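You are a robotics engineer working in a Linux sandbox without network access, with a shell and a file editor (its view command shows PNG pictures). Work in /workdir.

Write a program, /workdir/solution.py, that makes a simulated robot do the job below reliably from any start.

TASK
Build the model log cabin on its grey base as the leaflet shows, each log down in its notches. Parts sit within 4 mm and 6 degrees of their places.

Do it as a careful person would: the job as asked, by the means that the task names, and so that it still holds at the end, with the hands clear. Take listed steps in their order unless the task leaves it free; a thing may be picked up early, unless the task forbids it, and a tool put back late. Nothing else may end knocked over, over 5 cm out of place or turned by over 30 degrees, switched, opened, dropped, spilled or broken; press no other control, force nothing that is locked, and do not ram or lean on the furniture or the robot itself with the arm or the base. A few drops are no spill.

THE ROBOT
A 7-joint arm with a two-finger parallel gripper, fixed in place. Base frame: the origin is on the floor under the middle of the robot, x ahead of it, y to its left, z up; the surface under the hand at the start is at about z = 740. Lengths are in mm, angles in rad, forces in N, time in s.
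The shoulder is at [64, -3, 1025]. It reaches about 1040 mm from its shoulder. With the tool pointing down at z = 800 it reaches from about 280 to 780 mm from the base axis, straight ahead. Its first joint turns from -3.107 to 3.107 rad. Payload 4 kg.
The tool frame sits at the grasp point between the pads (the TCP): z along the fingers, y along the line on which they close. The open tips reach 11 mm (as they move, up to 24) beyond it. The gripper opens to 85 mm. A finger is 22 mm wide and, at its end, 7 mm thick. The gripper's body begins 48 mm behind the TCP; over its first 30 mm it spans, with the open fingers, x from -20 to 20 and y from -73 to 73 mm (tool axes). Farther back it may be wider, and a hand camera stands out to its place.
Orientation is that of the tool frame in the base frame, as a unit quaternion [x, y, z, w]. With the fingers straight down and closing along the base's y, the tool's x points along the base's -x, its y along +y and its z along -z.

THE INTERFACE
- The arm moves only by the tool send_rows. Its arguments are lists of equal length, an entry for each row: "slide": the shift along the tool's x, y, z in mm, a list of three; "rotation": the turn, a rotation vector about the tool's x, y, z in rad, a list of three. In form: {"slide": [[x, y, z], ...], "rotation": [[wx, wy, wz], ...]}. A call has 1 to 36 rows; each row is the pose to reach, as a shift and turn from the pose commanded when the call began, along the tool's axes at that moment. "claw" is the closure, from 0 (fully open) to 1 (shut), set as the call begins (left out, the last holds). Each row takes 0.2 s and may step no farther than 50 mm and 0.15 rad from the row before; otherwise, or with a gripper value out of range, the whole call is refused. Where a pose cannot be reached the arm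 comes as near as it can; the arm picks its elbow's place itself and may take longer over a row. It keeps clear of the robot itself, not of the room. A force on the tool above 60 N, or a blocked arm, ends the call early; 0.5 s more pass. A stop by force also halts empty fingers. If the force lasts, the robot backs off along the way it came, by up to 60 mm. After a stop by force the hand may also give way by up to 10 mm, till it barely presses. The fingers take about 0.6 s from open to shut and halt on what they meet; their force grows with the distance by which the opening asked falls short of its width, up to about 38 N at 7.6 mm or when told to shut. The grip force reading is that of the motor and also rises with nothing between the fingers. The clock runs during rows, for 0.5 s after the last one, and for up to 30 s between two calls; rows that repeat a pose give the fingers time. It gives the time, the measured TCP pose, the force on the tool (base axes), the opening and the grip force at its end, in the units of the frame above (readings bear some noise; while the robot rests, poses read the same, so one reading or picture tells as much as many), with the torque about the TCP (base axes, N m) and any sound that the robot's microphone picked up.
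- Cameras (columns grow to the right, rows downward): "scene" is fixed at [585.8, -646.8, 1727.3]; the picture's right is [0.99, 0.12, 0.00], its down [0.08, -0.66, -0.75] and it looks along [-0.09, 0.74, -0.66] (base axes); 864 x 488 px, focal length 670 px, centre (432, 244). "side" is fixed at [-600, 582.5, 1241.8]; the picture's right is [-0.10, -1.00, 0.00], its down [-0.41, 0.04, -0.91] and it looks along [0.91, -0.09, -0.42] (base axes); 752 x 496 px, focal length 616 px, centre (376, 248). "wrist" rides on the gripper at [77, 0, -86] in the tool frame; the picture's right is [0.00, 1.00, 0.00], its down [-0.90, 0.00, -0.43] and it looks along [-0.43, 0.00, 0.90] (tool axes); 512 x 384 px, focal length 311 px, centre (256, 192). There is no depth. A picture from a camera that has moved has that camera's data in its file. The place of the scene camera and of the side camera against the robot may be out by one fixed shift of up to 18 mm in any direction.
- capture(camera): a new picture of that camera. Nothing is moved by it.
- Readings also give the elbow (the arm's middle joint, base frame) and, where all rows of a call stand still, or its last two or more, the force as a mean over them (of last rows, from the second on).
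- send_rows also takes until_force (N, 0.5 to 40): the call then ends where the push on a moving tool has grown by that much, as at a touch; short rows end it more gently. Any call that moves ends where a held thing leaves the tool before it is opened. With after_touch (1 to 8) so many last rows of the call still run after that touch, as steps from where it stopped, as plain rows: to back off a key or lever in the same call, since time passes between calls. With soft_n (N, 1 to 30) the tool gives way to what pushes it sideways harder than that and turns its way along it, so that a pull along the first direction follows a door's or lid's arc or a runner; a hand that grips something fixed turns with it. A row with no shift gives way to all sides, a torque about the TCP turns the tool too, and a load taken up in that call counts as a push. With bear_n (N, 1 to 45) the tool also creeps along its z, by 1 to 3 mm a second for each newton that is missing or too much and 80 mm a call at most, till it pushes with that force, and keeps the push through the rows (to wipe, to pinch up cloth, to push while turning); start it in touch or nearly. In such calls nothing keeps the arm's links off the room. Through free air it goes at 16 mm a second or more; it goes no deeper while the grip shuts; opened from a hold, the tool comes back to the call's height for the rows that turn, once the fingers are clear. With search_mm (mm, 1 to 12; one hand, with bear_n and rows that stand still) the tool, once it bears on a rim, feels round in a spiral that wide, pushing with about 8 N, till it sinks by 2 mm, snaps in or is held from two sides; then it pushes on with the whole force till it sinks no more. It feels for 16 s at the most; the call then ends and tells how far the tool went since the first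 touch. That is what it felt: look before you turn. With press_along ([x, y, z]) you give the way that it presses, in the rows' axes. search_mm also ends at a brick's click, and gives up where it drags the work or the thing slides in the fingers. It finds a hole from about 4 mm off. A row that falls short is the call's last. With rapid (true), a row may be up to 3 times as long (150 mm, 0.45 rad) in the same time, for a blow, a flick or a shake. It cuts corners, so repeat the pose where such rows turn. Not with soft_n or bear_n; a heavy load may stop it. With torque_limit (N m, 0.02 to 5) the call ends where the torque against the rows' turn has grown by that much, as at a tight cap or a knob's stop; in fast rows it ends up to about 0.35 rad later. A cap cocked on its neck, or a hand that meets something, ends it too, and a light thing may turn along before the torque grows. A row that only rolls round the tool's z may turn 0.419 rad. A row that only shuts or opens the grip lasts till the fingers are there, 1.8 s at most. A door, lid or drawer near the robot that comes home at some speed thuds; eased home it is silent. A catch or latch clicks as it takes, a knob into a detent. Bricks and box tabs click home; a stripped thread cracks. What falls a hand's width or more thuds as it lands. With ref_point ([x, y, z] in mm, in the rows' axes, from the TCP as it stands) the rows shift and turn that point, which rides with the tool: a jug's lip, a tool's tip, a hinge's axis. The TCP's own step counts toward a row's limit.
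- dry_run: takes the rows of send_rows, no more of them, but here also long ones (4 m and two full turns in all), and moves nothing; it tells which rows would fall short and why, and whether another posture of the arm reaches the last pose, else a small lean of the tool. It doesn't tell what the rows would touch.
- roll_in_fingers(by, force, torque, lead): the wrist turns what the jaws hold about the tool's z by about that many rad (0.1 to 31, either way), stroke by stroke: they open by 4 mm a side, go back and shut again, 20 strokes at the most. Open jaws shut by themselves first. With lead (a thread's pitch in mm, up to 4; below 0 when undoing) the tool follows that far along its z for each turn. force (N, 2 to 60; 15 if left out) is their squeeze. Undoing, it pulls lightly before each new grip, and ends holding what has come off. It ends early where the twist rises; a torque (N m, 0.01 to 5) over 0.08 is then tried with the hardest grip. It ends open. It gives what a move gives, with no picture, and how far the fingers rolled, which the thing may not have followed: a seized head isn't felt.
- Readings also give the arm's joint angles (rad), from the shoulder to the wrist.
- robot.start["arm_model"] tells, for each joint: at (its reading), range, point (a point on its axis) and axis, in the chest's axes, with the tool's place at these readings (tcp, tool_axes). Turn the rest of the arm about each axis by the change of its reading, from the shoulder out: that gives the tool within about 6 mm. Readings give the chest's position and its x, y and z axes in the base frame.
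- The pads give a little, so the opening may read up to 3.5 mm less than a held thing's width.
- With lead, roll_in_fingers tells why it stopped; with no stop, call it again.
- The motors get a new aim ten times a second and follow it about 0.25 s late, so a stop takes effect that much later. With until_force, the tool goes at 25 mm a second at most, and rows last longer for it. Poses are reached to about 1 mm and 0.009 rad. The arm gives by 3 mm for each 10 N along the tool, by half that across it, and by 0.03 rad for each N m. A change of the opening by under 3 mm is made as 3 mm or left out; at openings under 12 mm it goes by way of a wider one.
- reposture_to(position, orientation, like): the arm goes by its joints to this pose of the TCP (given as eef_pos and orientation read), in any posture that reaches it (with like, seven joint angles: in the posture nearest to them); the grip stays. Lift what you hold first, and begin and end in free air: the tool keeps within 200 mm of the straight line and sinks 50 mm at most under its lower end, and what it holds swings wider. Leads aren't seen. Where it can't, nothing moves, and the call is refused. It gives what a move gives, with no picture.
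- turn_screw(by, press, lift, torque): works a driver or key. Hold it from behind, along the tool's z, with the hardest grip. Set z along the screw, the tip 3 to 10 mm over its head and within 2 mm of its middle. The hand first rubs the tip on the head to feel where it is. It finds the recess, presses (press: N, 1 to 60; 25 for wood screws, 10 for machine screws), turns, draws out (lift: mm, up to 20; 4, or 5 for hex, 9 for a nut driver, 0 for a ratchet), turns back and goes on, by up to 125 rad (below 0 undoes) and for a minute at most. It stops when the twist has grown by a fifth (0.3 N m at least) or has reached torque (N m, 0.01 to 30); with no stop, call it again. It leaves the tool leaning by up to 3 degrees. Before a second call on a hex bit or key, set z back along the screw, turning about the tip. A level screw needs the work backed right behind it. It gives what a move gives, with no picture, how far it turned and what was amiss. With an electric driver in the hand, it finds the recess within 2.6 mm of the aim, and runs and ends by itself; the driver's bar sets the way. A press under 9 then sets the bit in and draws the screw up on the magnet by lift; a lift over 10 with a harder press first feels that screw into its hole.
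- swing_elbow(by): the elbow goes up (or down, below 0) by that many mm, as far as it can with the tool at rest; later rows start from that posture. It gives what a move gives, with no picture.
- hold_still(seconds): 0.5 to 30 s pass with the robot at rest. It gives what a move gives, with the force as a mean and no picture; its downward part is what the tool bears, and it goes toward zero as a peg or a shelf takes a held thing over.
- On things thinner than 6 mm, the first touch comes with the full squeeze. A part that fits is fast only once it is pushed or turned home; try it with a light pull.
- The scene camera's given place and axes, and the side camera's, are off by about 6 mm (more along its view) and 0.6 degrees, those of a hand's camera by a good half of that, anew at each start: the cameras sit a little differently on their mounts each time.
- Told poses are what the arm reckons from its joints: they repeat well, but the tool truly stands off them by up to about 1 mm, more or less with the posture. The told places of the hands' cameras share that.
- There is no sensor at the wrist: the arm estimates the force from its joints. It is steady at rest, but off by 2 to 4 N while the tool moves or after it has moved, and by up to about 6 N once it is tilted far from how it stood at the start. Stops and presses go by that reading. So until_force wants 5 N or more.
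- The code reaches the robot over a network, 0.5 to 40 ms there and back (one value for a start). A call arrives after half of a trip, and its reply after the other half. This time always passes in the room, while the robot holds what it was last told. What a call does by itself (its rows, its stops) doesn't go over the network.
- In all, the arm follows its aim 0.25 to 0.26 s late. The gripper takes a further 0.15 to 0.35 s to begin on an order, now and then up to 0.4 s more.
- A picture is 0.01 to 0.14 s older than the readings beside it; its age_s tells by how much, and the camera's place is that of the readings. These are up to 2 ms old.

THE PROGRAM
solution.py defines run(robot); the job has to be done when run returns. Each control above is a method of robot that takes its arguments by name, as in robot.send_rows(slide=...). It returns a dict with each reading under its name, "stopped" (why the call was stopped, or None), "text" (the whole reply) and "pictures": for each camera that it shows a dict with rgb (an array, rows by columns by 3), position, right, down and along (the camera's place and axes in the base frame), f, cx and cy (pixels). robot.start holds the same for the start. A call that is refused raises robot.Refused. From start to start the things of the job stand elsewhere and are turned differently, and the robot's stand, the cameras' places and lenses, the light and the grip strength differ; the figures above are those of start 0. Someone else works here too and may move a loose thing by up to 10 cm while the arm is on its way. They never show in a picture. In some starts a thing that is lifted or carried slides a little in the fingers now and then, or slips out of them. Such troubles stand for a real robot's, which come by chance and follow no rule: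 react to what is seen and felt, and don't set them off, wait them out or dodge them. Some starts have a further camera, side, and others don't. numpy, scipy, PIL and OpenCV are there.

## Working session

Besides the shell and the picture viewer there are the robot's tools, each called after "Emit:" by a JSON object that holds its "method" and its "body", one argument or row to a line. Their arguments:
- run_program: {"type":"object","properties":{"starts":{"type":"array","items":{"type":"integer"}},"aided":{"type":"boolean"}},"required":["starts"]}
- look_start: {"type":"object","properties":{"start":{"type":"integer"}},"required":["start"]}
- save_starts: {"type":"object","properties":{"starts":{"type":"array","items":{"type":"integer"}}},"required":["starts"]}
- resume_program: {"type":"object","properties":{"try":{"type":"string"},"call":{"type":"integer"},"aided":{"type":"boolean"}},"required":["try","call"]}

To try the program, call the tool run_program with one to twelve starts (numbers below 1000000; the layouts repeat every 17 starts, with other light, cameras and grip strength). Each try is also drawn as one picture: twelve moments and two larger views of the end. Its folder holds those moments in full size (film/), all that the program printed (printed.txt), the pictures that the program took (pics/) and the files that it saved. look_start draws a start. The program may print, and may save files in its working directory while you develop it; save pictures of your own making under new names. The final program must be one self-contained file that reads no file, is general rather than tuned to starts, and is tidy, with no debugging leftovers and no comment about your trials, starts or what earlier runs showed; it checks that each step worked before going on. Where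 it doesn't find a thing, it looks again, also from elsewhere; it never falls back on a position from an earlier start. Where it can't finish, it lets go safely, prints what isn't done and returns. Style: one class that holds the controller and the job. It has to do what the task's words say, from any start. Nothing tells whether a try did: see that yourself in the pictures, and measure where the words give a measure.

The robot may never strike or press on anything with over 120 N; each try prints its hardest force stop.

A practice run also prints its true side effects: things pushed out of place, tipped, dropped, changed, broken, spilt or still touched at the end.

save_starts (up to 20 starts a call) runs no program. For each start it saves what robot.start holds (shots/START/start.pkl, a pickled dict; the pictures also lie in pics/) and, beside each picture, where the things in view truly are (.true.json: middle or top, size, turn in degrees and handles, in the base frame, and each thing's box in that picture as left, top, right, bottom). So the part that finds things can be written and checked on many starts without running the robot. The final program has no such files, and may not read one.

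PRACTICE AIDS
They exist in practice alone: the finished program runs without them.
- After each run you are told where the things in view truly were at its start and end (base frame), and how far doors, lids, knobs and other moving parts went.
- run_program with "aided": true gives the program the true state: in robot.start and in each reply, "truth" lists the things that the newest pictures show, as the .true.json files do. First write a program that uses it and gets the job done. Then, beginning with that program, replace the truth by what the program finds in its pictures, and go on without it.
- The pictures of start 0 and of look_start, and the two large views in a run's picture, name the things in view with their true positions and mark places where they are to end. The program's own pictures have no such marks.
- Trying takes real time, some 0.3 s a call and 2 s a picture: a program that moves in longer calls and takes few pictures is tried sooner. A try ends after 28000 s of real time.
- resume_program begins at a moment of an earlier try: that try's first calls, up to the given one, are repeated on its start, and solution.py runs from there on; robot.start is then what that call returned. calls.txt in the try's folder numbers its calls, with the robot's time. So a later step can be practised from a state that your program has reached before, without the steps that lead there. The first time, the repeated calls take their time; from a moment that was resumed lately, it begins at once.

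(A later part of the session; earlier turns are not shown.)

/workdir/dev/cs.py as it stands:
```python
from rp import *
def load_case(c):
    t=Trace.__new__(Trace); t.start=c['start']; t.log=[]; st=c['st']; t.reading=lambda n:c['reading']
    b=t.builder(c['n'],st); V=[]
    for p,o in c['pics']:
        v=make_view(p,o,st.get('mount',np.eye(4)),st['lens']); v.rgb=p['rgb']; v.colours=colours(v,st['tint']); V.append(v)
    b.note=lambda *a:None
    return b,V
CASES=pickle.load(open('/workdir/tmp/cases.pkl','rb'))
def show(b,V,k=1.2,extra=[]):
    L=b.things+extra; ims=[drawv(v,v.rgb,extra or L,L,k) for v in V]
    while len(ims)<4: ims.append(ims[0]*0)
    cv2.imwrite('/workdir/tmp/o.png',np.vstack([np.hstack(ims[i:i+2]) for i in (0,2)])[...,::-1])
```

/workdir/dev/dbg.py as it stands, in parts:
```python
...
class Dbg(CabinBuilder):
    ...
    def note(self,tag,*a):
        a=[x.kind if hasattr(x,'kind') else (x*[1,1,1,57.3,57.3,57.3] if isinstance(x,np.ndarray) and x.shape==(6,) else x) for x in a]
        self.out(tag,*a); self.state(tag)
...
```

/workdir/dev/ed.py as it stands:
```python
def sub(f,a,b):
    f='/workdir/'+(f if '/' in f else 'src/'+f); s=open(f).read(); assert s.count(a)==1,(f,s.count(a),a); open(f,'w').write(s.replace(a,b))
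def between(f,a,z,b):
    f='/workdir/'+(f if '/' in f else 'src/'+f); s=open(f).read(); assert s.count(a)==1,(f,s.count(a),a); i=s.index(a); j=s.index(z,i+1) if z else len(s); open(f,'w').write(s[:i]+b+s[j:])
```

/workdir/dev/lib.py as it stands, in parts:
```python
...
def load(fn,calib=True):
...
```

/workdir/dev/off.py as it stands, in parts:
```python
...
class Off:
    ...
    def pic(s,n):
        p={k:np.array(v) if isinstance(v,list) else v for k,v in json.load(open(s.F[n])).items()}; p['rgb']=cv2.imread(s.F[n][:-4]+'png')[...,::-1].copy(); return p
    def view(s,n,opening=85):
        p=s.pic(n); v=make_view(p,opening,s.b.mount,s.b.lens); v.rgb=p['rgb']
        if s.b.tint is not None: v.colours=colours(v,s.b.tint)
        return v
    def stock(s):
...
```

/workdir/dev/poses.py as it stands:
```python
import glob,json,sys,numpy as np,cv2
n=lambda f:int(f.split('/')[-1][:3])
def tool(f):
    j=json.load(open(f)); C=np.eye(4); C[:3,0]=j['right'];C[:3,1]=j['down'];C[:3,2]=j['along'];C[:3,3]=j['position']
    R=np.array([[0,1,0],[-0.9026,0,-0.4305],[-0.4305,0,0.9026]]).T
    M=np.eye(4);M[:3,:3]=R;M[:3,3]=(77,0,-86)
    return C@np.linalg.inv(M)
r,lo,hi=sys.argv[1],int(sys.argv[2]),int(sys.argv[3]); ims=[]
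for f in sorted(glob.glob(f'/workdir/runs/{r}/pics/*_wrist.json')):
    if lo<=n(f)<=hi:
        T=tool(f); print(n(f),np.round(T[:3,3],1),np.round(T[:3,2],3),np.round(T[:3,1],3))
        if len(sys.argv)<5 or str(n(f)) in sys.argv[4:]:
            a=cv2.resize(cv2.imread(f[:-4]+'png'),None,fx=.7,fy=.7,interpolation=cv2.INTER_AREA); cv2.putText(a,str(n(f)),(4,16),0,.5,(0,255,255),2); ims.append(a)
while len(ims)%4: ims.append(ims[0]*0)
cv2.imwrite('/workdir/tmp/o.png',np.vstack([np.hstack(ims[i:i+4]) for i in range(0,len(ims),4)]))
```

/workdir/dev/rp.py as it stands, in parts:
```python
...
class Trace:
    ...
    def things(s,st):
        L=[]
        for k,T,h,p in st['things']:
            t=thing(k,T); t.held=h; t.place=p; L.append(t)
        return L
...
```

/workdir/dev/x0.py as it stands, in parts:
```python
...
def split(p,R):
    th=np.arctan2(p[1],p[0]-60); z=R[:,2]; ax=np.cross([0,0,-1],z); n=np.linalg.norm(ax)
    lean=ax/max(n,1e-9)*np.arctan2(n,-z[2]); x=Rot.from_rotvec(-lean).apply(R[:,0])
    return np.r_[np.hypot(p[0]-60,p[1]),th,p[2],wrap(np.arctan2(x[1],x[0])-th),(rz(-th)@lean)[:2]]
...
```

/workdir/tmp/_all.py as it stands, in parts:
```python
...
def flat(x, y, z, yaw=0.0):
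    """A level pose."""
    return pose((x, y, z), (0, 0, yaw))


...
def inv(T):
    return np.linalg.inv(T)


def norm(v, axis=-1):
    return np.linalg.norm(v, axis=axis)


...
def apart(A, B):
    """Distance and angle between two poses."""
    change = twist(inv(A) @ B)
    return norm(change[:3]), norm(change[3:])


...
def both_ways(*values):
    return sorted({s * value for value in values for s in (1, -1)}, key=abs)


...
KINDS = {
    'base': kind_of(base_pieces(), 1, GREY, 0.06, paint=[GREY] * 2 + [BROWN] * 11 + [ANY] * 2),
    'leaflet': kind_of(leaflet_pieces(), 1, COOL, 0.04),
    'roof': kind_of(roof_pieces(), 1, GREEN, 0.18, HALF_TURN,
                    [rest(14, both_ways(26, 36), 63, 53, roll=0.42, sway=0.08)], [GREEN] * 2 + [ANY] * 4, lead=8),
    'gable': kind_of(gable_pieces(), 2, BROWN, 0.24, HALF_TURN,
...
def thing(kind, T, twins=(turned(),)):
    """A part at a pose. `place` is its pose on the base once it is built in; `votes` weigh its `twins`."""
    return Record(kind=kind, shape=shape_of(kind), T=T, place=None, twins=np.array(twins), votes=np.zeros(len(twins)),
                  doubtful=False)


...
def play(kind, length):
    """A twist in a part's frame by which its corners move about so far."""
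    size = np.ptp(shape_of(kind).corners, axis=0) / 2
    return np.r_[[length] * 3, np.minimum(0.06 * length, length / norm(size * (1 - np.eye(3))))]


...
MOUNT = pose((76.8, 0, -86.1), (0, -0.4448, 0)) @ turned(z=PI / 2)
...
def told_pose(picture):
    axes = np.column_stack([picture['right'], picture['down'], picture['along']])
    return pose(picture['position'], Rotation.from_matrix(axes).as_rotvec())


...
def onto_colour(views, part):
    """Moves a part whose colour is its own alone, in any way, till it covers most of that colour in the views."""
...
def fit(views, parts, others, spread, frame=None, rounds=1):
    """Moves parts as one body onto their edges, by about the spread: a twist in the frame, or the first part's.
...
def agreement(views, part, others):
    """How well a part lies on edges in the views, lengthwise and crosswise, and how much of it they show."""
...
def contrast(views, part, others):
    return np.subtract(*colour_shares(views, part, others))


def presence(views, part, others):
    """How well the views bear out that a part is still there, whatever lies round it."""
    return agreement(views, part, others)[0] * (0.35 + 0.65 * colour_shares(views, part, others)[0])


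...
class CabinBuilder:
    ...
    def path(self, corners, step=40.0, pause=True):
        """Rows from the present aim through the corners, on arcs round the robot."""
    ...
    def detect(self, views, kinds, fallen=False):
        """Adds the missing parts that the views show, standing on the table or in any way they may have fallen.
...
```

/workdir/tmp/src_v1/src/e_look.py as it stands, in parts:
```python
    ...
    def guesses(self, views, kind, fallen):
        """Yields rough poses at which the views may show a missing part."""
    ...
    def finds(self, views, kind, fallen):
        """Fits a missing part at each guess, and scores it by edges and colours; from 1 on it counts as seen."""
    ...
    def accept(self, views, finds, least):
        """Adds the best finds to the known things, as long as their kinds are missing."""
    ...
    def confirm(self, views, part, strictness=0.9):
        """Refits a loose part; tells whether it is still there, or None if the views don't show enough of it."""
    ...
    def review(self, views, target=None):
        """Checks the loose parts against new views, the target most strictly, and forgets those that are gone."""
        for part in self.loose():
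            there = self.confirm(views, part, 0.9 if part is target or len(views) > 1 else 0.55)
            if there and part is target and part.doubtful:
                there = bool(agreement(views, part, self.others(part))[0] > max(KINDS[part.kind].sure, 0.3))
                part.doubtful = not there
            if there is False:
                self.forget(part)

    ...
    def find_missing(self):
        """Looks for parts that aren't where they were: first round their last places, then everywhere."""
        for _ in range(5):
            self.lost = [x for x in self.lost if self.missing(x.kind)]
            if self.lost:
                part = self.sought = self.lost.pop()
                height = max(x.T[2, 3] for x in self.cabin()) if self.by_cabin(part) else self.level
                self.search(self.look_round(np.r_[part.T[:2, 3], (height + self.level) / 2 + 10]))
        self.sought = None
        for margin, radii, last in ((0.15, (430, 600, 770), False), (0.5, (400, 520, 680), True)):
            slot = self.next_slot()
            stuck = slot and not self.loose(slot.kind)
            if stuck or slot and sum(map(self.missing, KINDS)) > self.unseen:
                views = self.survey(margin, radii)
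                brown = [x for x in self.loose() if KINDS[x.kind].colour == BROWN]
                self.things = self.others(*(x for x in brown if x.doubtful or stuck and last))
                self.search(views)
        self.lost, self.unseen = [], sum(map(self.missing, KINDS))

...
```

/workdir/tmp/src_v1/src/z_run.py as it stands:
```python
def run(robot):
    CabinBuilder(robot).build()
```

View /workdir/tmp/o.png

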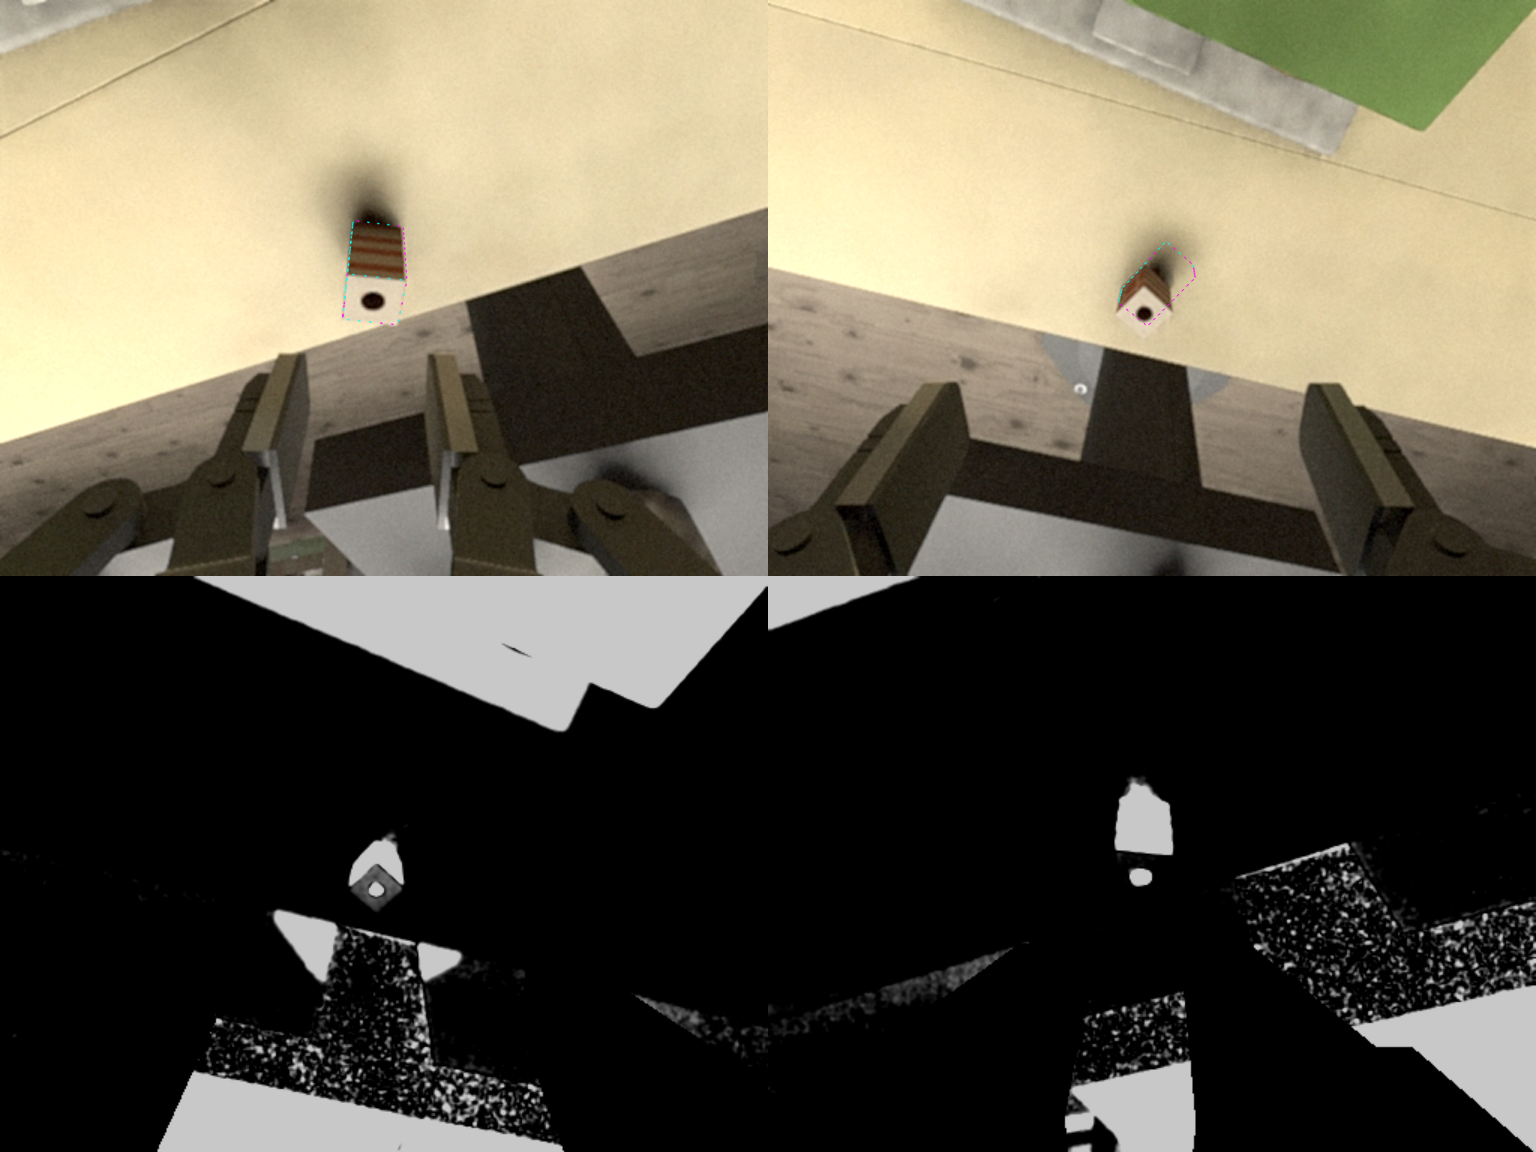

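```bash
cd /workdir/dev && nproc && cat >> off.py <<'E'
    def cached(s,run):
        fn=f'/workdir/tmp/stock_{run}.pkl'; b=s.b
        if not os.path.exists(fn):
            far,close=s.stock(); sc={id(a[1]):a[2] for a in s.notes if a[0]=='found'}
            pickle.dump((far,close,b.lens,b.tint,b.level,b.outline,[(x.kind,x.T,sc.get(id(x),0)) for x in b.things]),open(fn,'wb'))
        s.far,s.close,b.lens,b.tint,b.level,b.outline,L=pickle.load(open(fn,'rb'))
        b.things=[thing(k,T) for k,T,_ in L]; b.base=b.things[0]; b.base.place=np.eye(4)
        for x,l in zip(b.things,L): x.score=l[2]
        s.after=[n for n in sorted(s.F) if n>s.close[-1]]
        return b
def runs(): return [r.split('/')[-1] for r in sorted(glob.glob('/workdir/runs/03[234579]_*')+glob.glob('/workdir/runs/04*_*')) if len(glob.glob(r+'/pics/*_wrist.png'))>100]
def off_by(kind,A,B): return min((norm(A[:3,3]-B[:3,3]),apart(A@W,B)[1]) for W in KINDS[kind].alike) if 0 else (norm(A[:3,3]-B[:3,3]),min(apart(A@W@V,B)[1] for W in KINDS[kind].alike for V in KINDS[kind].twins))
E
cat > t61.py <<'E'
from off import *
from multiprocessing import Pool
def one(run):
    o=Off(run); b=o.cached(run); V=[o.view(n) for n in o.far]; out=f'{run[:16]:16} {len(b.things)}'; all_=b.things
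    for kind in sys.argv[1].split(','):
        P=[x for x in all_ if x.kind==kind]
        if not P: out+=f' | {kind[:4]} NONE'; continue
        p=P[-1]; b.things=[x for x in all_ if x is not p]; o.notes.clear(); t=time.time(); b.detect(V,[kind],fallen=True); f=[a for a in o.notes if a[0]=='found']
        out+=f' | {kind[:4]} {p.score:.1f}>'
        if f: d,a=off_by(kind,p.T,f[0][1].T); out+=f'{f[0][2]:.1f}'+(f' BAD {d:.0f},{a:.1f}' if d>3 or a>.15 else '')
        else: out+='MISS'
    return out
if __name__=='__main__':
    [print(r,flush=True) for r in Pool(2).imap(one,sys.argv[2:] or runs())]
E
timeout 3000 python t61.py chimney,beam,door > ../tmp/t61.txt 2>&1; cat ../tmp/t61.txt
```

```text
2
Still running in the background as job /tmp/bash_jobs.1000/bea70190f8fd (pid 5120).
```

```bash
cat /workdir/tmp/t61.txt
```

```text
032_start204     22 | chim 3.1>3.2 | beam 2.2>2.6 | door 2.6>2.7
032_start222     22 | chim 2.0>MISS | beam 2.0>2.2 | door 2.2>2.1
032_start240     22 | chim 2.3>2.5 | beam 1.7>1.9 | door 1.7>1.4
032_start258     22 | chim 1.8>1.9 | beam 1.8>2.6 BAD 1,0.2 | door 1.9>1.8
032_start276     22 | chim 2.1>2.5 | beam 2.0>2.2 BAD 3,0.2 | door 2.4>2.5
032_start294     22 | chim 2.1>2.6 | beam 2.2>2.0 | door 2.3>1.9
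033_start312     22 | chim 1.7>MISS | beam 1.5>1.6 BAD 3,0.3 | door 1.8>1.8
033_start330     22 | chim 2.2>2.4 | beam 2.3>3.2 BAD 0,0.2 | door 2.7>2.4
033_start348     22 | chim 1.5>1.0 BAD 12,0.6 | beam 1.8>1.8 BAD 3,0.6 | door 1.7>1.6
033_start366     22 | chim 2.6>2.8 | beam 1.7>1.5 BAD 3,0.2 | door 2.3>1.7
033_start384     22 | chim 2.3>2.6 | beam 2.1>1.2 BAD 4,0.0 | door 1.9>2.2
033_start402     22 | chim 2.7>2.4 | beam 1.7>1.7 | door 2.3>1.9
034_start420     22 | chim 2.0>2.0 | beam 2.3>3.6 BAD 1,0.2 | door 2.1>2.3
034_start438     22 | chim 2.6>2.4 | beam 2.2>2.4 BAD 3,0.2 | door 2.0>2.2
034_start456     22 | chim 2.0>1.9 BAD 3,0.1 | beam 2.0>2.2 | door 2.0>2.1
034_start474     22 | chim 2.3>MISS | beam 2.2>2.3 | door 2.2>2.4
034_start492     22 | chim 1.8>1.8 | beam 2.8>3.1 | door 2.0>2.1
034_start527     22 | chim 2.9>3.0 | beam 1.8>2.7 | door 2.4>2.6
035_start265987  22 | chim 1.9>2.2 | beam 2.1>2.1 | door 2.7>2.0
035_start48213   22 | chim 1.8>1.1 BAD 13,1.6 | beam 2.1>1.5 BAD 3,0.0 | door 2.1>2.0
035_start512340  22 | chim 2.5>1.9 | beam 1.6>1.6 | door 2.1>1.9
035_start731552  22 | chim 1.7>MISS | beam 1.2>MISS | door 1.7>1.9
035_start888123  22 | chim 2.6>2.9 | beam 1.6>1.7 | door 2.3>1.8
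035_start90001   22 | chim 1.5>1.8 | beam 1.7>2.3 BAD 2,0.2 | door 1.8>1.9
037_start123457  22 | chim 2.4>2.8 | beam 2.4>2.3 | door 2.4>2.6
037_start348     22 | chim 1.5>MISS | beam 1.8>1.8 BAD 4,0.4 | door 1.7>1.6
037_start400019  22 | chim 2.1>2.6 | beam 1.4>1.9 BAD 1,0.2 | door 2.2>2.4 BAD 7,0.2
037_start654321  22 | chim 2.2>1.0 BAD 8,0.5 | beam 1.4>1.4 | door 2.3>2.2
037_start77777   22 | chim 2.7>2.9 | beam 2.1>1.5 | door 1.9>1.6
037_start888123  22 | chim 2.6>2.9 | beam 1.4>1.9 BAD 2,0.2 | door 2.1>1.6
```

```bash
cd /workdir/dev && rm -f ../tmp/e?.png; python events.py 037_start888123; python poses.py 037_start888123 352 456 0 2>/dev/null | cut -c1-70
```

```text
037_start888123 [('326', 4), ('363', 4), ('383', 8), ('411', 4), ('457', 4)]
5
352 [708.7 249.6 860.1] [-0.006 -0.005 -1.   ] [-0.766 -0.643  0.008]
354 [709.2 248.9 827.5] [-0.006 -0.005 -1.   ] [-0.766 -0.643  0.008]
359 [708.9 248.9 824.9] [-0.004 -0.004 -1.   ] [-0.766 -0.643  0.006]
363 [591.9 203.2 918.1] [ 0.087  0.035 -0.996] [ 0.358 -0.934 -0.001]
365 [558.6 122.8 905.6] [ 0.281  0.463 -0.841] [ 0.33  -0.869 -0.368]
367 [502.8 169.6 980.1] [ 0.52   0.198 -0.831] [ 0.357 -0.934  0.002]
369 [513.2 240.9 904.9] [ 0.522 -0.159 -0.838] [ 0.335 -0.865  0.373]
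373 [544.8 196.9 829.2] [ 0.325 -0.22  -0.92 ] [-0.746 -0.657 -0.107]
375 [555.3 188.7 799.2] [ 0.325 -0.22  -0.92 ] [-0.746 -0.657 -0.107]
379 [568.3 180.8 799.6] [ 0.322 -0.222 -0.92 ] [-0.747 -0.657 -0.103]
383 [600.8 300.9 958.7] [ 0.079  0.05  -0.996] [ 0.487 -0.873 -0.005]
385 [579.3 216.7 945.2] [ 0.209  0.506 -0.837] [ 0.453 -0.809 -0.375]
387 [ 517.8  254.9 1020.3] [ 0.488  0.271 -0.83 ] [ 0.484 -0.875 -0.00
389 [517.6 327.2 945.8] [ 0.54  -0.08  -0.838] [ 0.455 -0.81   0.37 ]
392 [529.4 485.1 960.6] [ 0.068  0.071 -0.995] [ 0.719 -0.695 -0.001]
394 [532.3 413.3 948.1] [ 0.056  0.542 -0.839] [ 0.667 -0.645 -0.373]
396 [ 459.7  413.  1013.8] [ 0.442  0.464 -0.768] [ 0.721 -0.693 -0.00
398 [457.8 485.6 948.3] [ 0.54   0.08  -0.838] [ 0.67  -0.644  0.37 ]
400 [613.3 226.1 825.7] [-0.402  0.284 -0.87 ] [-0.411 -0.905 -0.106]
402 [600.7 234.  798. ] [-0.402  0.284 -0.87 ] [-0.411 -0.905 -0.106]
406 [586.1 245.4 799.7] [-0.4    0.284 -0.871] [-0.411 -0.905 -0.106]
411 [542.3 261.8 918.8] [ 0.084  0.047 -0.995] [ 0.478 -0.878 -0.001]
413 [520.  177.5 905. ] [ 0.217  0.5   -0.838] [ 0.441 -0.816 -0.373]
415 [485.4 230.2 916.4] [ 0.402  0.22  -0.889] [ 0.478 -0.878 -0.002]
417 [460.2 288.  904.8] [ 0.538 -0.084 -0.839] [ 0.446 -0.815  0.368]
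420 [551.  200.6 826.4] [-0.396  0.291 -0.871] [-0.42  -0.901 -0.11 ]
422 [538.7 209.  798.2] [-0.396  0.291 -0.871] [-0.42  -0.901 -0.11 ]
426 [524.6 220.3 799.9] [-0.397  0.291 -0.87 ] [-0.421 -0.9   -0.109]
430 [582.4 389.5 884.5] [-0.251  0.968 -0.   ] [-0.001  0.     1.   ]
432 [578.5 388.4 864.7] [-0.148  0.989 -0.002] [-0.     0.002  1.   ]
434 [579.6 388.6 856.4] [-0.157  0.987 -0.009] [-0.005  0.009  1.   ]
437 [590.3 319.6 857.5] [-0.157  0.987 -0.017] [-0.01   0.016  1.   ]
442 [578.1 410.1 944.9] [-0.004 -0.    -1.   ] [ 0.684 -0.73  -0.003]
444 [579.3 410.  913.3] [-0.004 -0.    -1.   ] [ 0.684 -0.73  -0.003]
448 [579.1 411.  910.5] [-0.005 -0.001 -1.   ] [ 0.684 -0.73  -0.003]
451 [539.6 265.3 811. ] [ 0.008  0.007 -1.   ] [ 0.505 -0.863 -0.002]
455 [539.2 265.1 860.6] [-0.001  0.012 -1.   ] [ 0.505 -0.863 -0.011]
```

View /workdir/tmp/e0.png

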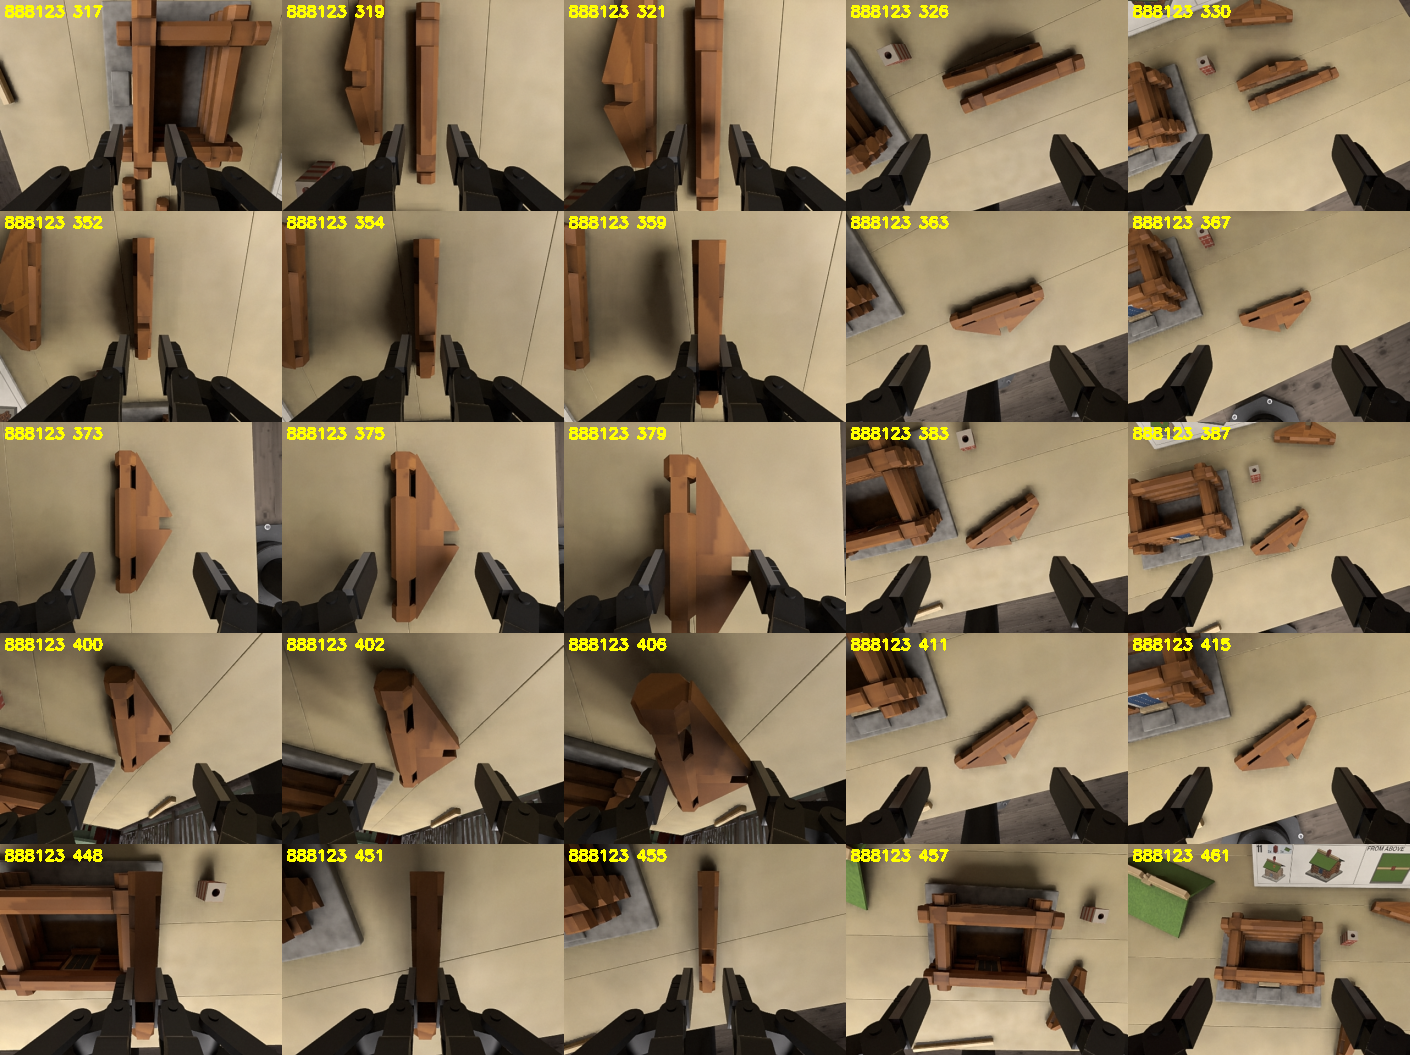

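```bash
cd /workdir/dev && python - <<'E'
from ed import sub, between
between('e_look.py', '''    def finds(self, views, kind, fallen):''', '''    def accept(self''', '''    def finds(self, views, kind, fallen):
        """Fits a missing part at each guess, and scores it by edges and colours; from 1 on it counts as seen.

        Where it may have fallen, it is tried both ways; standing on the table, the narrower claim, ranks higher.
        """
        sort, others, found = KINDS[kind], self.others(), []
        fallen = fallen and bool(sort.rests)
        twins = sort.twins if fallen else sort.twins[sort.twins[:, 2, 2] > 0.9]
        for anyhow, T in [(way, T) for way in sorted({False, fallen}) for T in self.guesses(views, kind, way)]:
            near = sorted(views, key=lambda view: norm(view.eye[:2, 3] - T[:2, 3]))[:6]
            spread = play(kind, 4) * (1 if anyhow else (1.5, 1.5, 0.12, 0, 0, 1.5))
            for twin, yaw in itertools.product(twins if anyhow else twins[:1], both_ways(0, sort.vague)):
                start = thing(kind, flat(*T[:3, 3], yaw) @ flat(*-T[:3, 3]) @ T @ twin)
                if anyhow and kind == 'roof':
                    onto_colour(near, start)
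                for rounds in (1, 2):
                    part = thing(kind, start.T, twins)
                    fit(near, [part], others, spread * rounds / 2, rounds=rounds)
                    sharp = agreement(near, part, others)[0]
                    score = sharp * contrast(near, part, others) / sort.least
                    found.append(Record(part=part, views=near, score=score, rank=score * sharp / (1 + 0.25 * anyhow)))
        self.note('tried', kind, *[round(x.score, 1) for x in sorted(found, key=lambda find: -find.rank)[:16:2]])
        return found

''')
E
cat > t62.py <<'E'
# agreement of the chimney, door and beam in the close views before their grasp
from off import *
from multiprocessing import Pool
def one(run):
    o=Off(run); b=o.cached(run); out=f'{run[:16]:16}'
    P={n:told_pose(o.pic(n))@inv(MOUNT) for n in o.after}
    for kind in ('chimney','beam','door'):
        p=[x for x in b.things if x.kind==kind][0]
        N=[n for n in o.after if norm(P[n][:3,3]-p.T[:3,3])<110 and norm(np.cross(P[n][:3,2],P[n][:3,3]-p.T[:3,3]))<(45 if kind=='beam' else 14)]
        N=N[:2] if kind=='door' else [n for n in N if n>o.after[-1]-130][:2]
        keep=b.things; b.things=[p]; out+=f' | {kind[:4]}'
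        for n in N:
            v=o.view(n,32 if kind=='chimney' else 22); r=b.confirm([v],p); out+=f' {agreement([v],p,[])[0]:.2f}/{presence([v],p,[])/KINDS[kind].least:.1f}'
        b.things=keep
    return out
if __name__=='__main__':
    [print(r,flush=True) for r in Pool(2).imap(one,sys.argv[1:] or runs())]
E
timeout 550 python t62.py; cat t55.py | head -40
```

```text
032_start204     | chim 0.60/2.4 0.58/2.3 | beam 0.56/3.9 0.55/3.3 | door 0.58/4.1 0.50/3.2
032_start222     | chim 0.50/1.9 0.53/2.0 | beam 0.52/3.7 0.52/3.5 | door 0.55/3.3 0.56/3.0
032_start240     | chim 0.66/3.1 0.61/2.4 | beam 0.45/3.2 0.48/3.2 | door 0.54/2.7 0.52/2.5
032_start258     | chim 0.53/2.7 0.53/2.4 | beam 0.41/3.0 0.40/2.8 | door 0.47/3.0 0.50/2.7
032_start276     | chim 0.61/3.0 0.61/2.7 | beam 0.50/3.6 0.44/3.1 | door 0.55/3.3 0.55/3.0
032_start294     | chim 0.61/2.8 0.64/2.7 | beam 0.54/3.9 0.52/3.6 | door 0.62/3.7 0.61/3.3
033_start312     | chim 0.35/1.4 0.40/1.6 | beam 0.43/3.1 0.45/3.2 | door 0.42/2.4 0.45/2.3
033_start330     | chim 0.53/2.2 0.57/2.2 | beam 0.58/4.1 0.58/4.0 | door 0.54/3.2 0.52/2.6
033_start348     | chim 0.45/1.8 0.52/2.2 | beam | door 0.43/2.6 0.48/2.6
033_start366     | chim 0.64/3.1 0.52/2.2 | beam 0.51/3.7 0.47/3.4 | door 0.48/2.8 0.47/2.3
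033_start384     | chim 0.72/3.7 0.72/3.1 | beam 0.54/3.8 0.52/3.7 | door 0.55/3.8 0.52/3.3
033_start402     | chim 0.63/2.7 0.65/2.6 | beam 0.66/4.7 0.65/4.7 | door 0.63/4.4 0.62/4.0
034_start420     | chim 0.50/2.0 0.53/2.1 | beam 0.53/3.8 0.39/2.6 | door 0.52/3.2 0.48/2.7
034_start438     | chim 0.70/3.3 0.71/3.1 | beam 0.49/2.9 0.41/1.9 | door 0.55/3.4 0.52/2.9
034_start456     | chim 0.73/4.0 0.71/3.7 | beam 0.63/4.4 0.48/3.4 | door 0.64/3.8 0.62/3.4
034_start474     | chim 0.58/2.8 0.69/3.1 | beam 0.60/4.1 0.56/4.0 | door 0.53/3.1 0.53/2.8
034_start492     | chim 0.49/1.9 0.55/2.0 | beam 0.40/2.8 0.46/2.9 | door 0.48/2.1 0.51/2.4
034_start527     | chim 0.44/1.8 0.49/1.9 | beam 0.56/3.9 0.60/3.6 | door 0.56/3.8 0.51/3.1
035_start265987  | chim 0.57/2.7 0.57/2.4 | beam 0.57/4.1 0.56/4.0 | door 0.48/2.6 0.49/2.3
035_start48213   | chim 0.48/1.8 0.56/2.1 | beam 0.56/3.9 0.55/3.7 | door 0.50/2.7 0.55/2.8
035_start512340  | chim 0.62/2.6 0.63/2.5 | beam 0.56/4.0 0.56/4.0 | door 0.52/3.3 0.50/2.6
035_start731552  | chim 0.46/1.8 0.50/2.1 | beam 0.39/2.8 0.43/3.1 | door 0.44/2.7 0.49/2.7
035_start888123  | chim 0.58/2.9 0.63/2.7 | beam 0.58/4.2 0.57/4.1 | door 0.51/2.9 0.46/2.3
035_start90001   | chim 0.52/2.6 0.53/2.4 | beam 0.37/2.7 0.27/1.9 | door 0.42/2.6 0.39/2.0
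037_start123457  | chim 0.59/3.0 0.61/2.8 | beam 0.57/4.1 0.44/3.2 | door 0.61/3.6 0.59/3.1
037_start348     | chim | beam | door 0.49/3.0 0.47/2.6
037_start400019  | chim 0.53/2.6 0.53/2.3 | beam 0.46/3.3 0.42/3.0 | door 0.44/2.6 0.37/1.9
037_start654321  | chim 0.59/2.4 0.65/2.7 | beam 0.55/4.0 0.57/4.1 | door 0.56/3.5 0.60/3.3
037_start77777   | chim 0.76/3.6 0.74/3.2 | beam 0.49/3.5 0.49/3.5 | door 0.57/3.4 0.53/2.7
037_start888123  | chim 0.62/3.1 0.64/2.7 | beam 0.45/3.2 0.40/2.9 | door 0.55/3.2 0.47/2.3
from cs import *
from multiprocessing import Pool
def one(c):
    b,V=load_case(c); b.sought=thing(c['kind'],c['last']); n=len(b.things); t0=time.time()
    old=list(b.things); out=[]
    b.note=lambda *a: out.append(a) if a[0] in('tried',) and a[1]==c['kind'] else None
    b.search(V); new=[x for x in b.things if all(x is not y for y in old)]
    return f"{c['run']} {c['n']} {c['kind']} t{time.time()-t0:.0f} {out[0][2:5] if out else ''} "+' ; '.join(f"{x.kind} {'ADOPT' if x.place is not None else ''} d={min([norm(x.T[:3,3]-t) for t in c['truth']],default=-1):.0f}" for x in new).replace('np.float64','')
if __name__=='__main__':
    for r in Pool(2).imap(one,CASES): print(r.replace('np.float64',''),flush=True)
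```

```bash
cd /workdir/dev && python - <<'E'
from ed import sub, between
sub('e_look.py', '''                there = bool(agreement(views, part, self.others(part))[0] > max(KINDS[part.kind].sure, 0.3))
''', '''                there = bool(agreement(views, part, self.others(part))[0] > 0.31)
''')
sub('e_look.py', '''                self.things = self.others(*(x for x in brown if x.doubtful or stuck and last))
''', '''                self.things = self.others(*(x for x in brown if x.doubtful or stuck and last))
                self.phantoms = [] if stuck and last else self.phantoms
''')
sub('e_look.py', '''        """Looks for parts that aren't where they were: first round their last places, then everywhere."""
''', '''        """Looks for parts that aren't where they were: round their last places, everywhere, and at last afresh."""
''')
E
(timeout 1500 python t61.py chimney,beam,door > ../tmp/t61b.txt 2>&1; timeout 1500 python t55.py > ../tmp/t55b.txt 2>&1; cp -r ../src ../tmp/src_v3; echo done) ; cat ../tmp/t61b.txt ../tmp/t55b.txt
```

```text
Still running in the background as job /tmp/bash_jobs.1000/b4f3636f3cea (pid 5523).
```

```bash
cd /workdir; cat /tmp/bash_jobs.1000/b4f3636f3cea/stdout | tail -30; echo ---; cat tmp/t61b.txt | cut -c1-200 | tail -80; echo ---; cat tmp/t55b.txt | cut -c1-200 | tail -40
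```

```text
022_start1 230 short log t33 ((1.3), (1.3), (1.2)) short log  d=1
022_start1 369 short log t40 ((1.3), (1.3), (1.1)) short log  d=1 ; beam  d=192
022_start1 686 short log t42 ((1.3), (1.2), (1.1)) short log ADOPT d=1 ; beam  d=193
022_start1 826 door t52 ((0.5), (0.4), (0.4)) short log  d=28 ; beam  d=184
022_start1 902 short log t44 ((1.3), (1.3), (1.2)) beam  d=210
022_start5 60 door t34 ((3.0), (3.0), (3.0)) door  d=2
022_start13 150 long log t28 ((1.9), (1.9), (1.8)) long log  d=1
022_start13 206 long log t1  long log ADOPT d=1
022_start13 226 cross log t2  cross log ADOPT d=1
022_start13 332 long log t35 ((1.9), (1.9), (1.6)) long log  d=2
022_start13 416 cross log t34 ((2.2), (2.2), (2.1)) cross log  d=2 ; beam  d=91
022_start13 485 cross log t34 ((1.5), (1.5), (1.5)) cross log  d=1
021_start30 398 roof t41 ((2.7), (2.7), (2.7)) roof  d=-1
021_start30 414 beam t35 ((1.5), (1.4), (1.0)) 
021_start30 488 beam t28 ((3.6), (1.9), (1.6)) beam  d=-1
021_start30 705 cross log t105 ((0.9), (0.3), (0.4)) gable  d=28
021_start30 859 gable t61 ((1.6), (1.6), (1.6)) gable  d=-1 ; beam  d=-1
021_start30 867 beam t29 ((1.8), (1.1), (1.2)) beam  d=-1
012_start8 133 cross log t32 ((2.4), (2.4), (2.4)) cross log  d=1
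012_start8 231 long log t41 ((2.0), (1.9), (1.9)) long log  d=2
012_start13 406 long log t1  long log ADOPT d=1
012_start13 423 cross log t27 ((2.0), (2.0), (2.1)) cross log  d=1
012_start13 579 long log t38 ((2.3), (2.3), (2.2)) long log  d=1
012_start13 645 beam t16 ((2.4), (2.4), (1.9)) beam  d=-1
012_start9 146 long log t2  long log ADOPT d=1
012_start9 179 cross log t36 ((2.3), (2.3), (1.7)) cross log  d=0
012_start9 260 long log t3  long log ADOPT d=1
012_start9 350 gable t3  gable ADOPT d=-1
015_start30 165 cross log t30 ((2.3), (2.3), (2.3)) cross log  d=1
015_start30 423 chimney t5  chimney ADOPT d=-1
---
032_start204     22 | chim 3.1>3.2 | beam 2.2>2.7 | door 2.6>2.7
032_start222     22 | chim 2.0>1.6 | beam 2.0>2.3 | door 2.2>2.1
032_start240     22 | chim 2.3>2.5 | beam 1.7>1.9 | door 1.7>1.4
032_start258     22 | chim 1.8>1.8 | beam 1.8>2.6 BAD 1,0.2 | door 1.9>1.8
032_start276     22 | chim 2.1>2.4 | beam 2.0>2.0 | door 2.4>2.4
032_start294     22 | chim 2.1>2.4 | beam 2.2>2.2 | door 2.3>1.9
033_start312     22 | chim 1.7>1.7 | beam 1.5>1.4 | door 1.8>1.8
033_start330     22 | chim 2.2>2.2 | beam 2.3>3.2 BAD 0,0.2 | door 2.7>2.4
033_start348     22 | chim 1.5>1.4 | beam 1.8>1.7 | door 1.7>1.6
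033_start366     22 | chim 2.6>2.6 | beam 1.7>1.7 | door 2.3>1.8
033_start384     22 | chim 2.3>2.5 | beam 2.1>2.3 | door 1.9>2.2
033_start402     22 | chim 2.7>2.5 | beam 1.7>1.6 | door 2.3>1.9
034_start420     22 | chim 2.0>2.0 | beam 2.3>3.6 BAD 1,0.2 | door 2.1>2.3
034_start438     22 | chim 2.6>2.3 | beam 2.2>2.2 | door 2.0>2.1
034_start456     22 | chim 2.0>2.0 | beam 2.0>2.2 | door 2.0>2.0
034_start474     22 | chim 2.3>2.2 | beam 2.2>2.3 | door 2.2>2.4
034_start492     22 | chim 1.8>1.8 | beam 2.8>3.0 | door 2.0>2.1
034_start527     22 | chim 2.9>2.9 | beam 1.8>2.4 | door 2.4>2.6
035_start265987  22 | chim 1.9>2.2 | beam 2.1>2.1 | door 2.7>2.0
035_start48213   22 | chim 1.8>1.8 | beam 2.1>2.3 | door 2.1>2.0
035_start512340  22 | chim 2.5>2.1 | beam 1.6>1.6 | door 2.1>1.8
035_start731552  22 | chim 1.7>1.6 | beam 1.2>1.2 | door 1.7>1.9
035_start888123  22 | chim 2.6>2.9 | beam 1.6>1.4 | door 2.3>1.8
035_start90001   22 | chim 1.5>1.8 | beam 1.7>2.3 BAD 2,0.2 | door 1.8>1.9
037_start123457  22 | chim 2.4>2.8 | beam 2.4>2.3 | door 2.4>2.5
037_start348     22 | chim 1.5>1.4 | beam 1.8>1.6 | door 1.7>1.6
037_start400019  22 | chim 2.1>2.6 | beam 1.4>1.9 BAD 1,0.2 | door 2.2>2.4 BAD 7,0.2
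037_start654321  22 | chim 2.2>1.8 | beam 1.4>1.4 | door 2.3>2.0
037_start77777   22 | chim 2.7>2.8 | beam 2.1>2.2 | door 1.9>1.6
037_start888123  22 | chim 2.6>2.8 | beam 1.4>1.9 BAD 2,0.2 | door 2.1>1.7
---
022_start1 81 cross log t1  cross log ADOPT d=1
022_start1 230 short log t33 ((1.3), (1.3), (1.2)) short log  d=1
022_start1 369 short log t40 ((1.3), (1.3), (1.1)) short log  d=1 ; beam  d=192
022_start1 686 short log t42 ((1.3), (1.2), (1.1)) short log ADOPT d=1 ; beam  d=193
022_start1 826 door t52 ((0.5), (0.4), (0.4)) short log  d=28 ; beam  d=184
022_start1 902 short log t44 ((1.3), (1.3), (1.2)) beam  d=210
022_start5 60 door t34 ((3.0), (3.0), (3.0)) door  d=2
022_start13 150 long log t28 ((1.9), (1.9), (1.8)) long log  d=1
022_start13 206 long log t1  long log ADOPT d=1
022_start13 226 cross log t2  cross log ADOPT d=1
022_start13 332 long log t35 ((1.9), (1.9), (1.6)) long log  d=2
022_start13 416 cross log t34 ((2.2), (2.2), (2.1)) cross log  d=2 ; beam  d=91
022_start13 485 cross log t34 ((1.5), (1.5), (1.5)) cross log  d=1
021_start30 398 roof t41 ((2.7), (2.7), (2.7)) roof  d=-1
021_start30 414 beam t35 ((1.5), (1.4), (1.0)) 
021_start30 488 beam t28 ((3.6), (1.9), (1.6)) beam  d=-1
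021_start30 705 cross log t105 ((0.9), (0.3), (0.4)) gable  d=28
021_start30 859 gable t61 ((1.6), (1.6), (1.6)) gable  d=-1 ; beam  d=-1
021_start30 867 beam t29 ((1.8), (1.1), (1.2)) beam  d=-1
012_start8 133 cross log t32 ((2.4), (2.4), (2.4)) cross log  d=1
012_start8 231 long log t41 ((2.0), (1.9), (1.9)) long log  d=2
012_start13 406 long log t1  long log ADOPT d=1
012_start13 423 cross log t27 ((2.0), (2.0), (2.1)) cross log  d=1
012_start13 579 long log t38 ((2.3), (2.3), (2.2)) long log  d=1
012_start13 645 beam t16 ((2.4), (2.4), (1.9)) beam  d=-1
012_start9 146 long log t2  long log ADOPT d=1
012_start9 179 cross log t36 ((2.3), (2.3), (1.7)) cross log  d=0
012_start9 260 long log t3  long log ADOPT d=1
012_start9 350 gable t3  gable ADOPT d=-1
015_start30 165 cross log t30 ((2.3), (2.3), (2.3)) cross log  d=1
015_start30 423 chimney t5  chimney ADOPT d=-1
```

```bash
cd /workdir; wc -l src/*.py; cat build.sh; diff -r src tmp/src_v3 && echo same
```

```text
  163 src/a_geo.py
  242 src/b_parts.py
  451 src/c_vision.py
  203 src/d_motion.py
  386 src/e_look.py
  135 src/f_plan.py
  213 src/g_job.py
    4 src/z_run.py
 1797 total
#!/bin/bash
cd /workdir
if [ -n "$1" ]; then cat src/[a-y]_*.py "$@" > solution.py; else cat src/[a-z]_*.py | grep -v 'self\.note(' > solution.py; fi
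python -m py_compile solution.py && wc -l solution.py
same
```

```bash
cd /workdir; cat dev/t61.py; cat tmp/t61.txt | cut -c1-200
```

```text
from off import *
from multiprocessing import Pool
def one(run):
    o=Off(run); b=o.cached(run); V=[o.view(n) for n in o.far]; out=f'{run[:16]:16} {len(b.things)}'; all_=b.things
    for kind in sys.argv[1].split(','):
        P=[x for x in all_ if x.kind==kind]
        if not P: out+=f' | {kind[:4]} NONE'; continue
        p=P[-1]; b.things=[x for x in all_ if x is not p]; o.notes.clear(); t=time.time(); b.detect(V,[kind],fallen=True); f=[a for a in o.notes if a[0]=='found']
        out+=f' | {kind[:4]} {p.score:.1f}>'
        if f: d,a=off_by(kind,p.T,f[0][1].T); out+=f'{f[0][2]:.1f}'+(f' BAD {d:.0f},{a:.1f}' if d>3 or a>.15 else '')
        else: out+='MISS'
    return out
if __name__=='__main__':
    [print(r,flush=True) for r in Pool(2).imap(one,sys.argv[2:] or runs())]
032_start204     22 | chim 3.1>3.2 | beam 2.2>2.6 | door 2.6>2.7
032_start222     22 | chim 2.0>MISS | beam 2.0>2.2 | door 2.2>2.1
032_start240     22 | chim 2.3>2.5 | beam 1.7>1.9 | door 1.7>1.4
032_start258     22 | chim 1.8>1.9 | beam 1.8>2.6 BAD 1,0.2 | door 1.9>1.8
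032_start276     22 | chim 2.1>2.5 | beam 2.0>2.2 BAD 3,0.2 | door 2.4>2.5
032_start294     22 | chim 2.1>2.6 | beam 2.2>2.0 | door 2.3>1.9
033_start312     22 | chim 1.7>MISS | beam 1.5>1.6 BAD 3,0.3 | door 1.8>1.8
033_start330     22 | chim 2.2>2.4 | beam 2.3>3.2 BAD 0,0.2 | door 2.7>2.4
033_start348     22 | chim 1.5>1.0 BAD 12,0.6 | beam 1.8>1.8 BAD 3,0.6 | door 1.7>1.6
033_start366     22 | chim 2.6>2.8 | beam 1.7>1.5 BAD 3,0.2 | door 2.3>1.7
033_start384     22 | chim 2.3>2.6 | beam 2.1>1.2 BAD 4,0.0 | door 1.9>2.2
033_start402     22 | chim 2.7>2.4 | beam 1.7>1.7 | door 2.3>1.9
034_start420     22 | chim 2.0>2.0 | beam 2.3>3.6 BAD 1,0.2 | door 2.1>2.3
034_start438     22 | chim 2.6>2.4 | beam 2.2>2.4 BAD 3,0.2 | door 2.0>2.2
034_start456     22 | chim 2.0>1.9 BAD 3,0.1 | beam 2.0>2.2 | door 2.0>2.1
034_start474     22 | chim 2.3>MISS | beam 2.2>2.3 | door 2.2>2.4
034_start492     22 | chim 1.8>1.8 | beam 2.8>3.1 | door 2.0>2.1
034_start527     22 | chim 2.9>3.0 | beam 1.8>2.7 | door 2.4>2.6
035_start265987  22 | chim 1.9>2.2 | beam 2.1>2.1 | door 2.7>2.0
035_start48213   22 | chim 1.8>1.1 BAD 13,1.6 | beam 2.1>1.5 BAD 3,0.0 | door 2.1>2.0
035_start512340  22 | chim 2.5>1.9 | beam 1.6>1.6 | door 2.1>1.9
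035_start731552  22 | chim 1.7>MISS | beam 1.2>MISS | door 1.7>1.9
035_start888123  22 | chim 2.6>2.9 | beam 1.6>1.7 | door 2.3>1.8
035_start90001   22 | chim 1.5>1.8 | beam 1.7>2.3 BAD 2,0.2 | door 1.8>1.9
037_start123457  22 | chim 2.4>2.8 | beam 2.4>2.3 | door 2.4>2.6
037_start348     22 | chim 1.5>MISS | beam 1.8>1.8 BAD 4,0.4 | door 1.7>1.6
037_start400019  22 | chim 2.1>2.6 | beam 1.4>1.9 BAD 1,0.2 | door 2.2>2.4 BAD 7,0.2
037_start654321  22 | chim 2.2>1.0 BAD 8,0.5 | beam 1.4>1.4 | door 2.3>2.2
037_start77777   22 | chim 2.7>2.9 | beam 2.1>1.5 | door 1.9>1.6
037_start888123  22 | chim 2.6>2.9 | beam 1.4>1.9 BAD 2,0.2 | door 2.1>1.6
```

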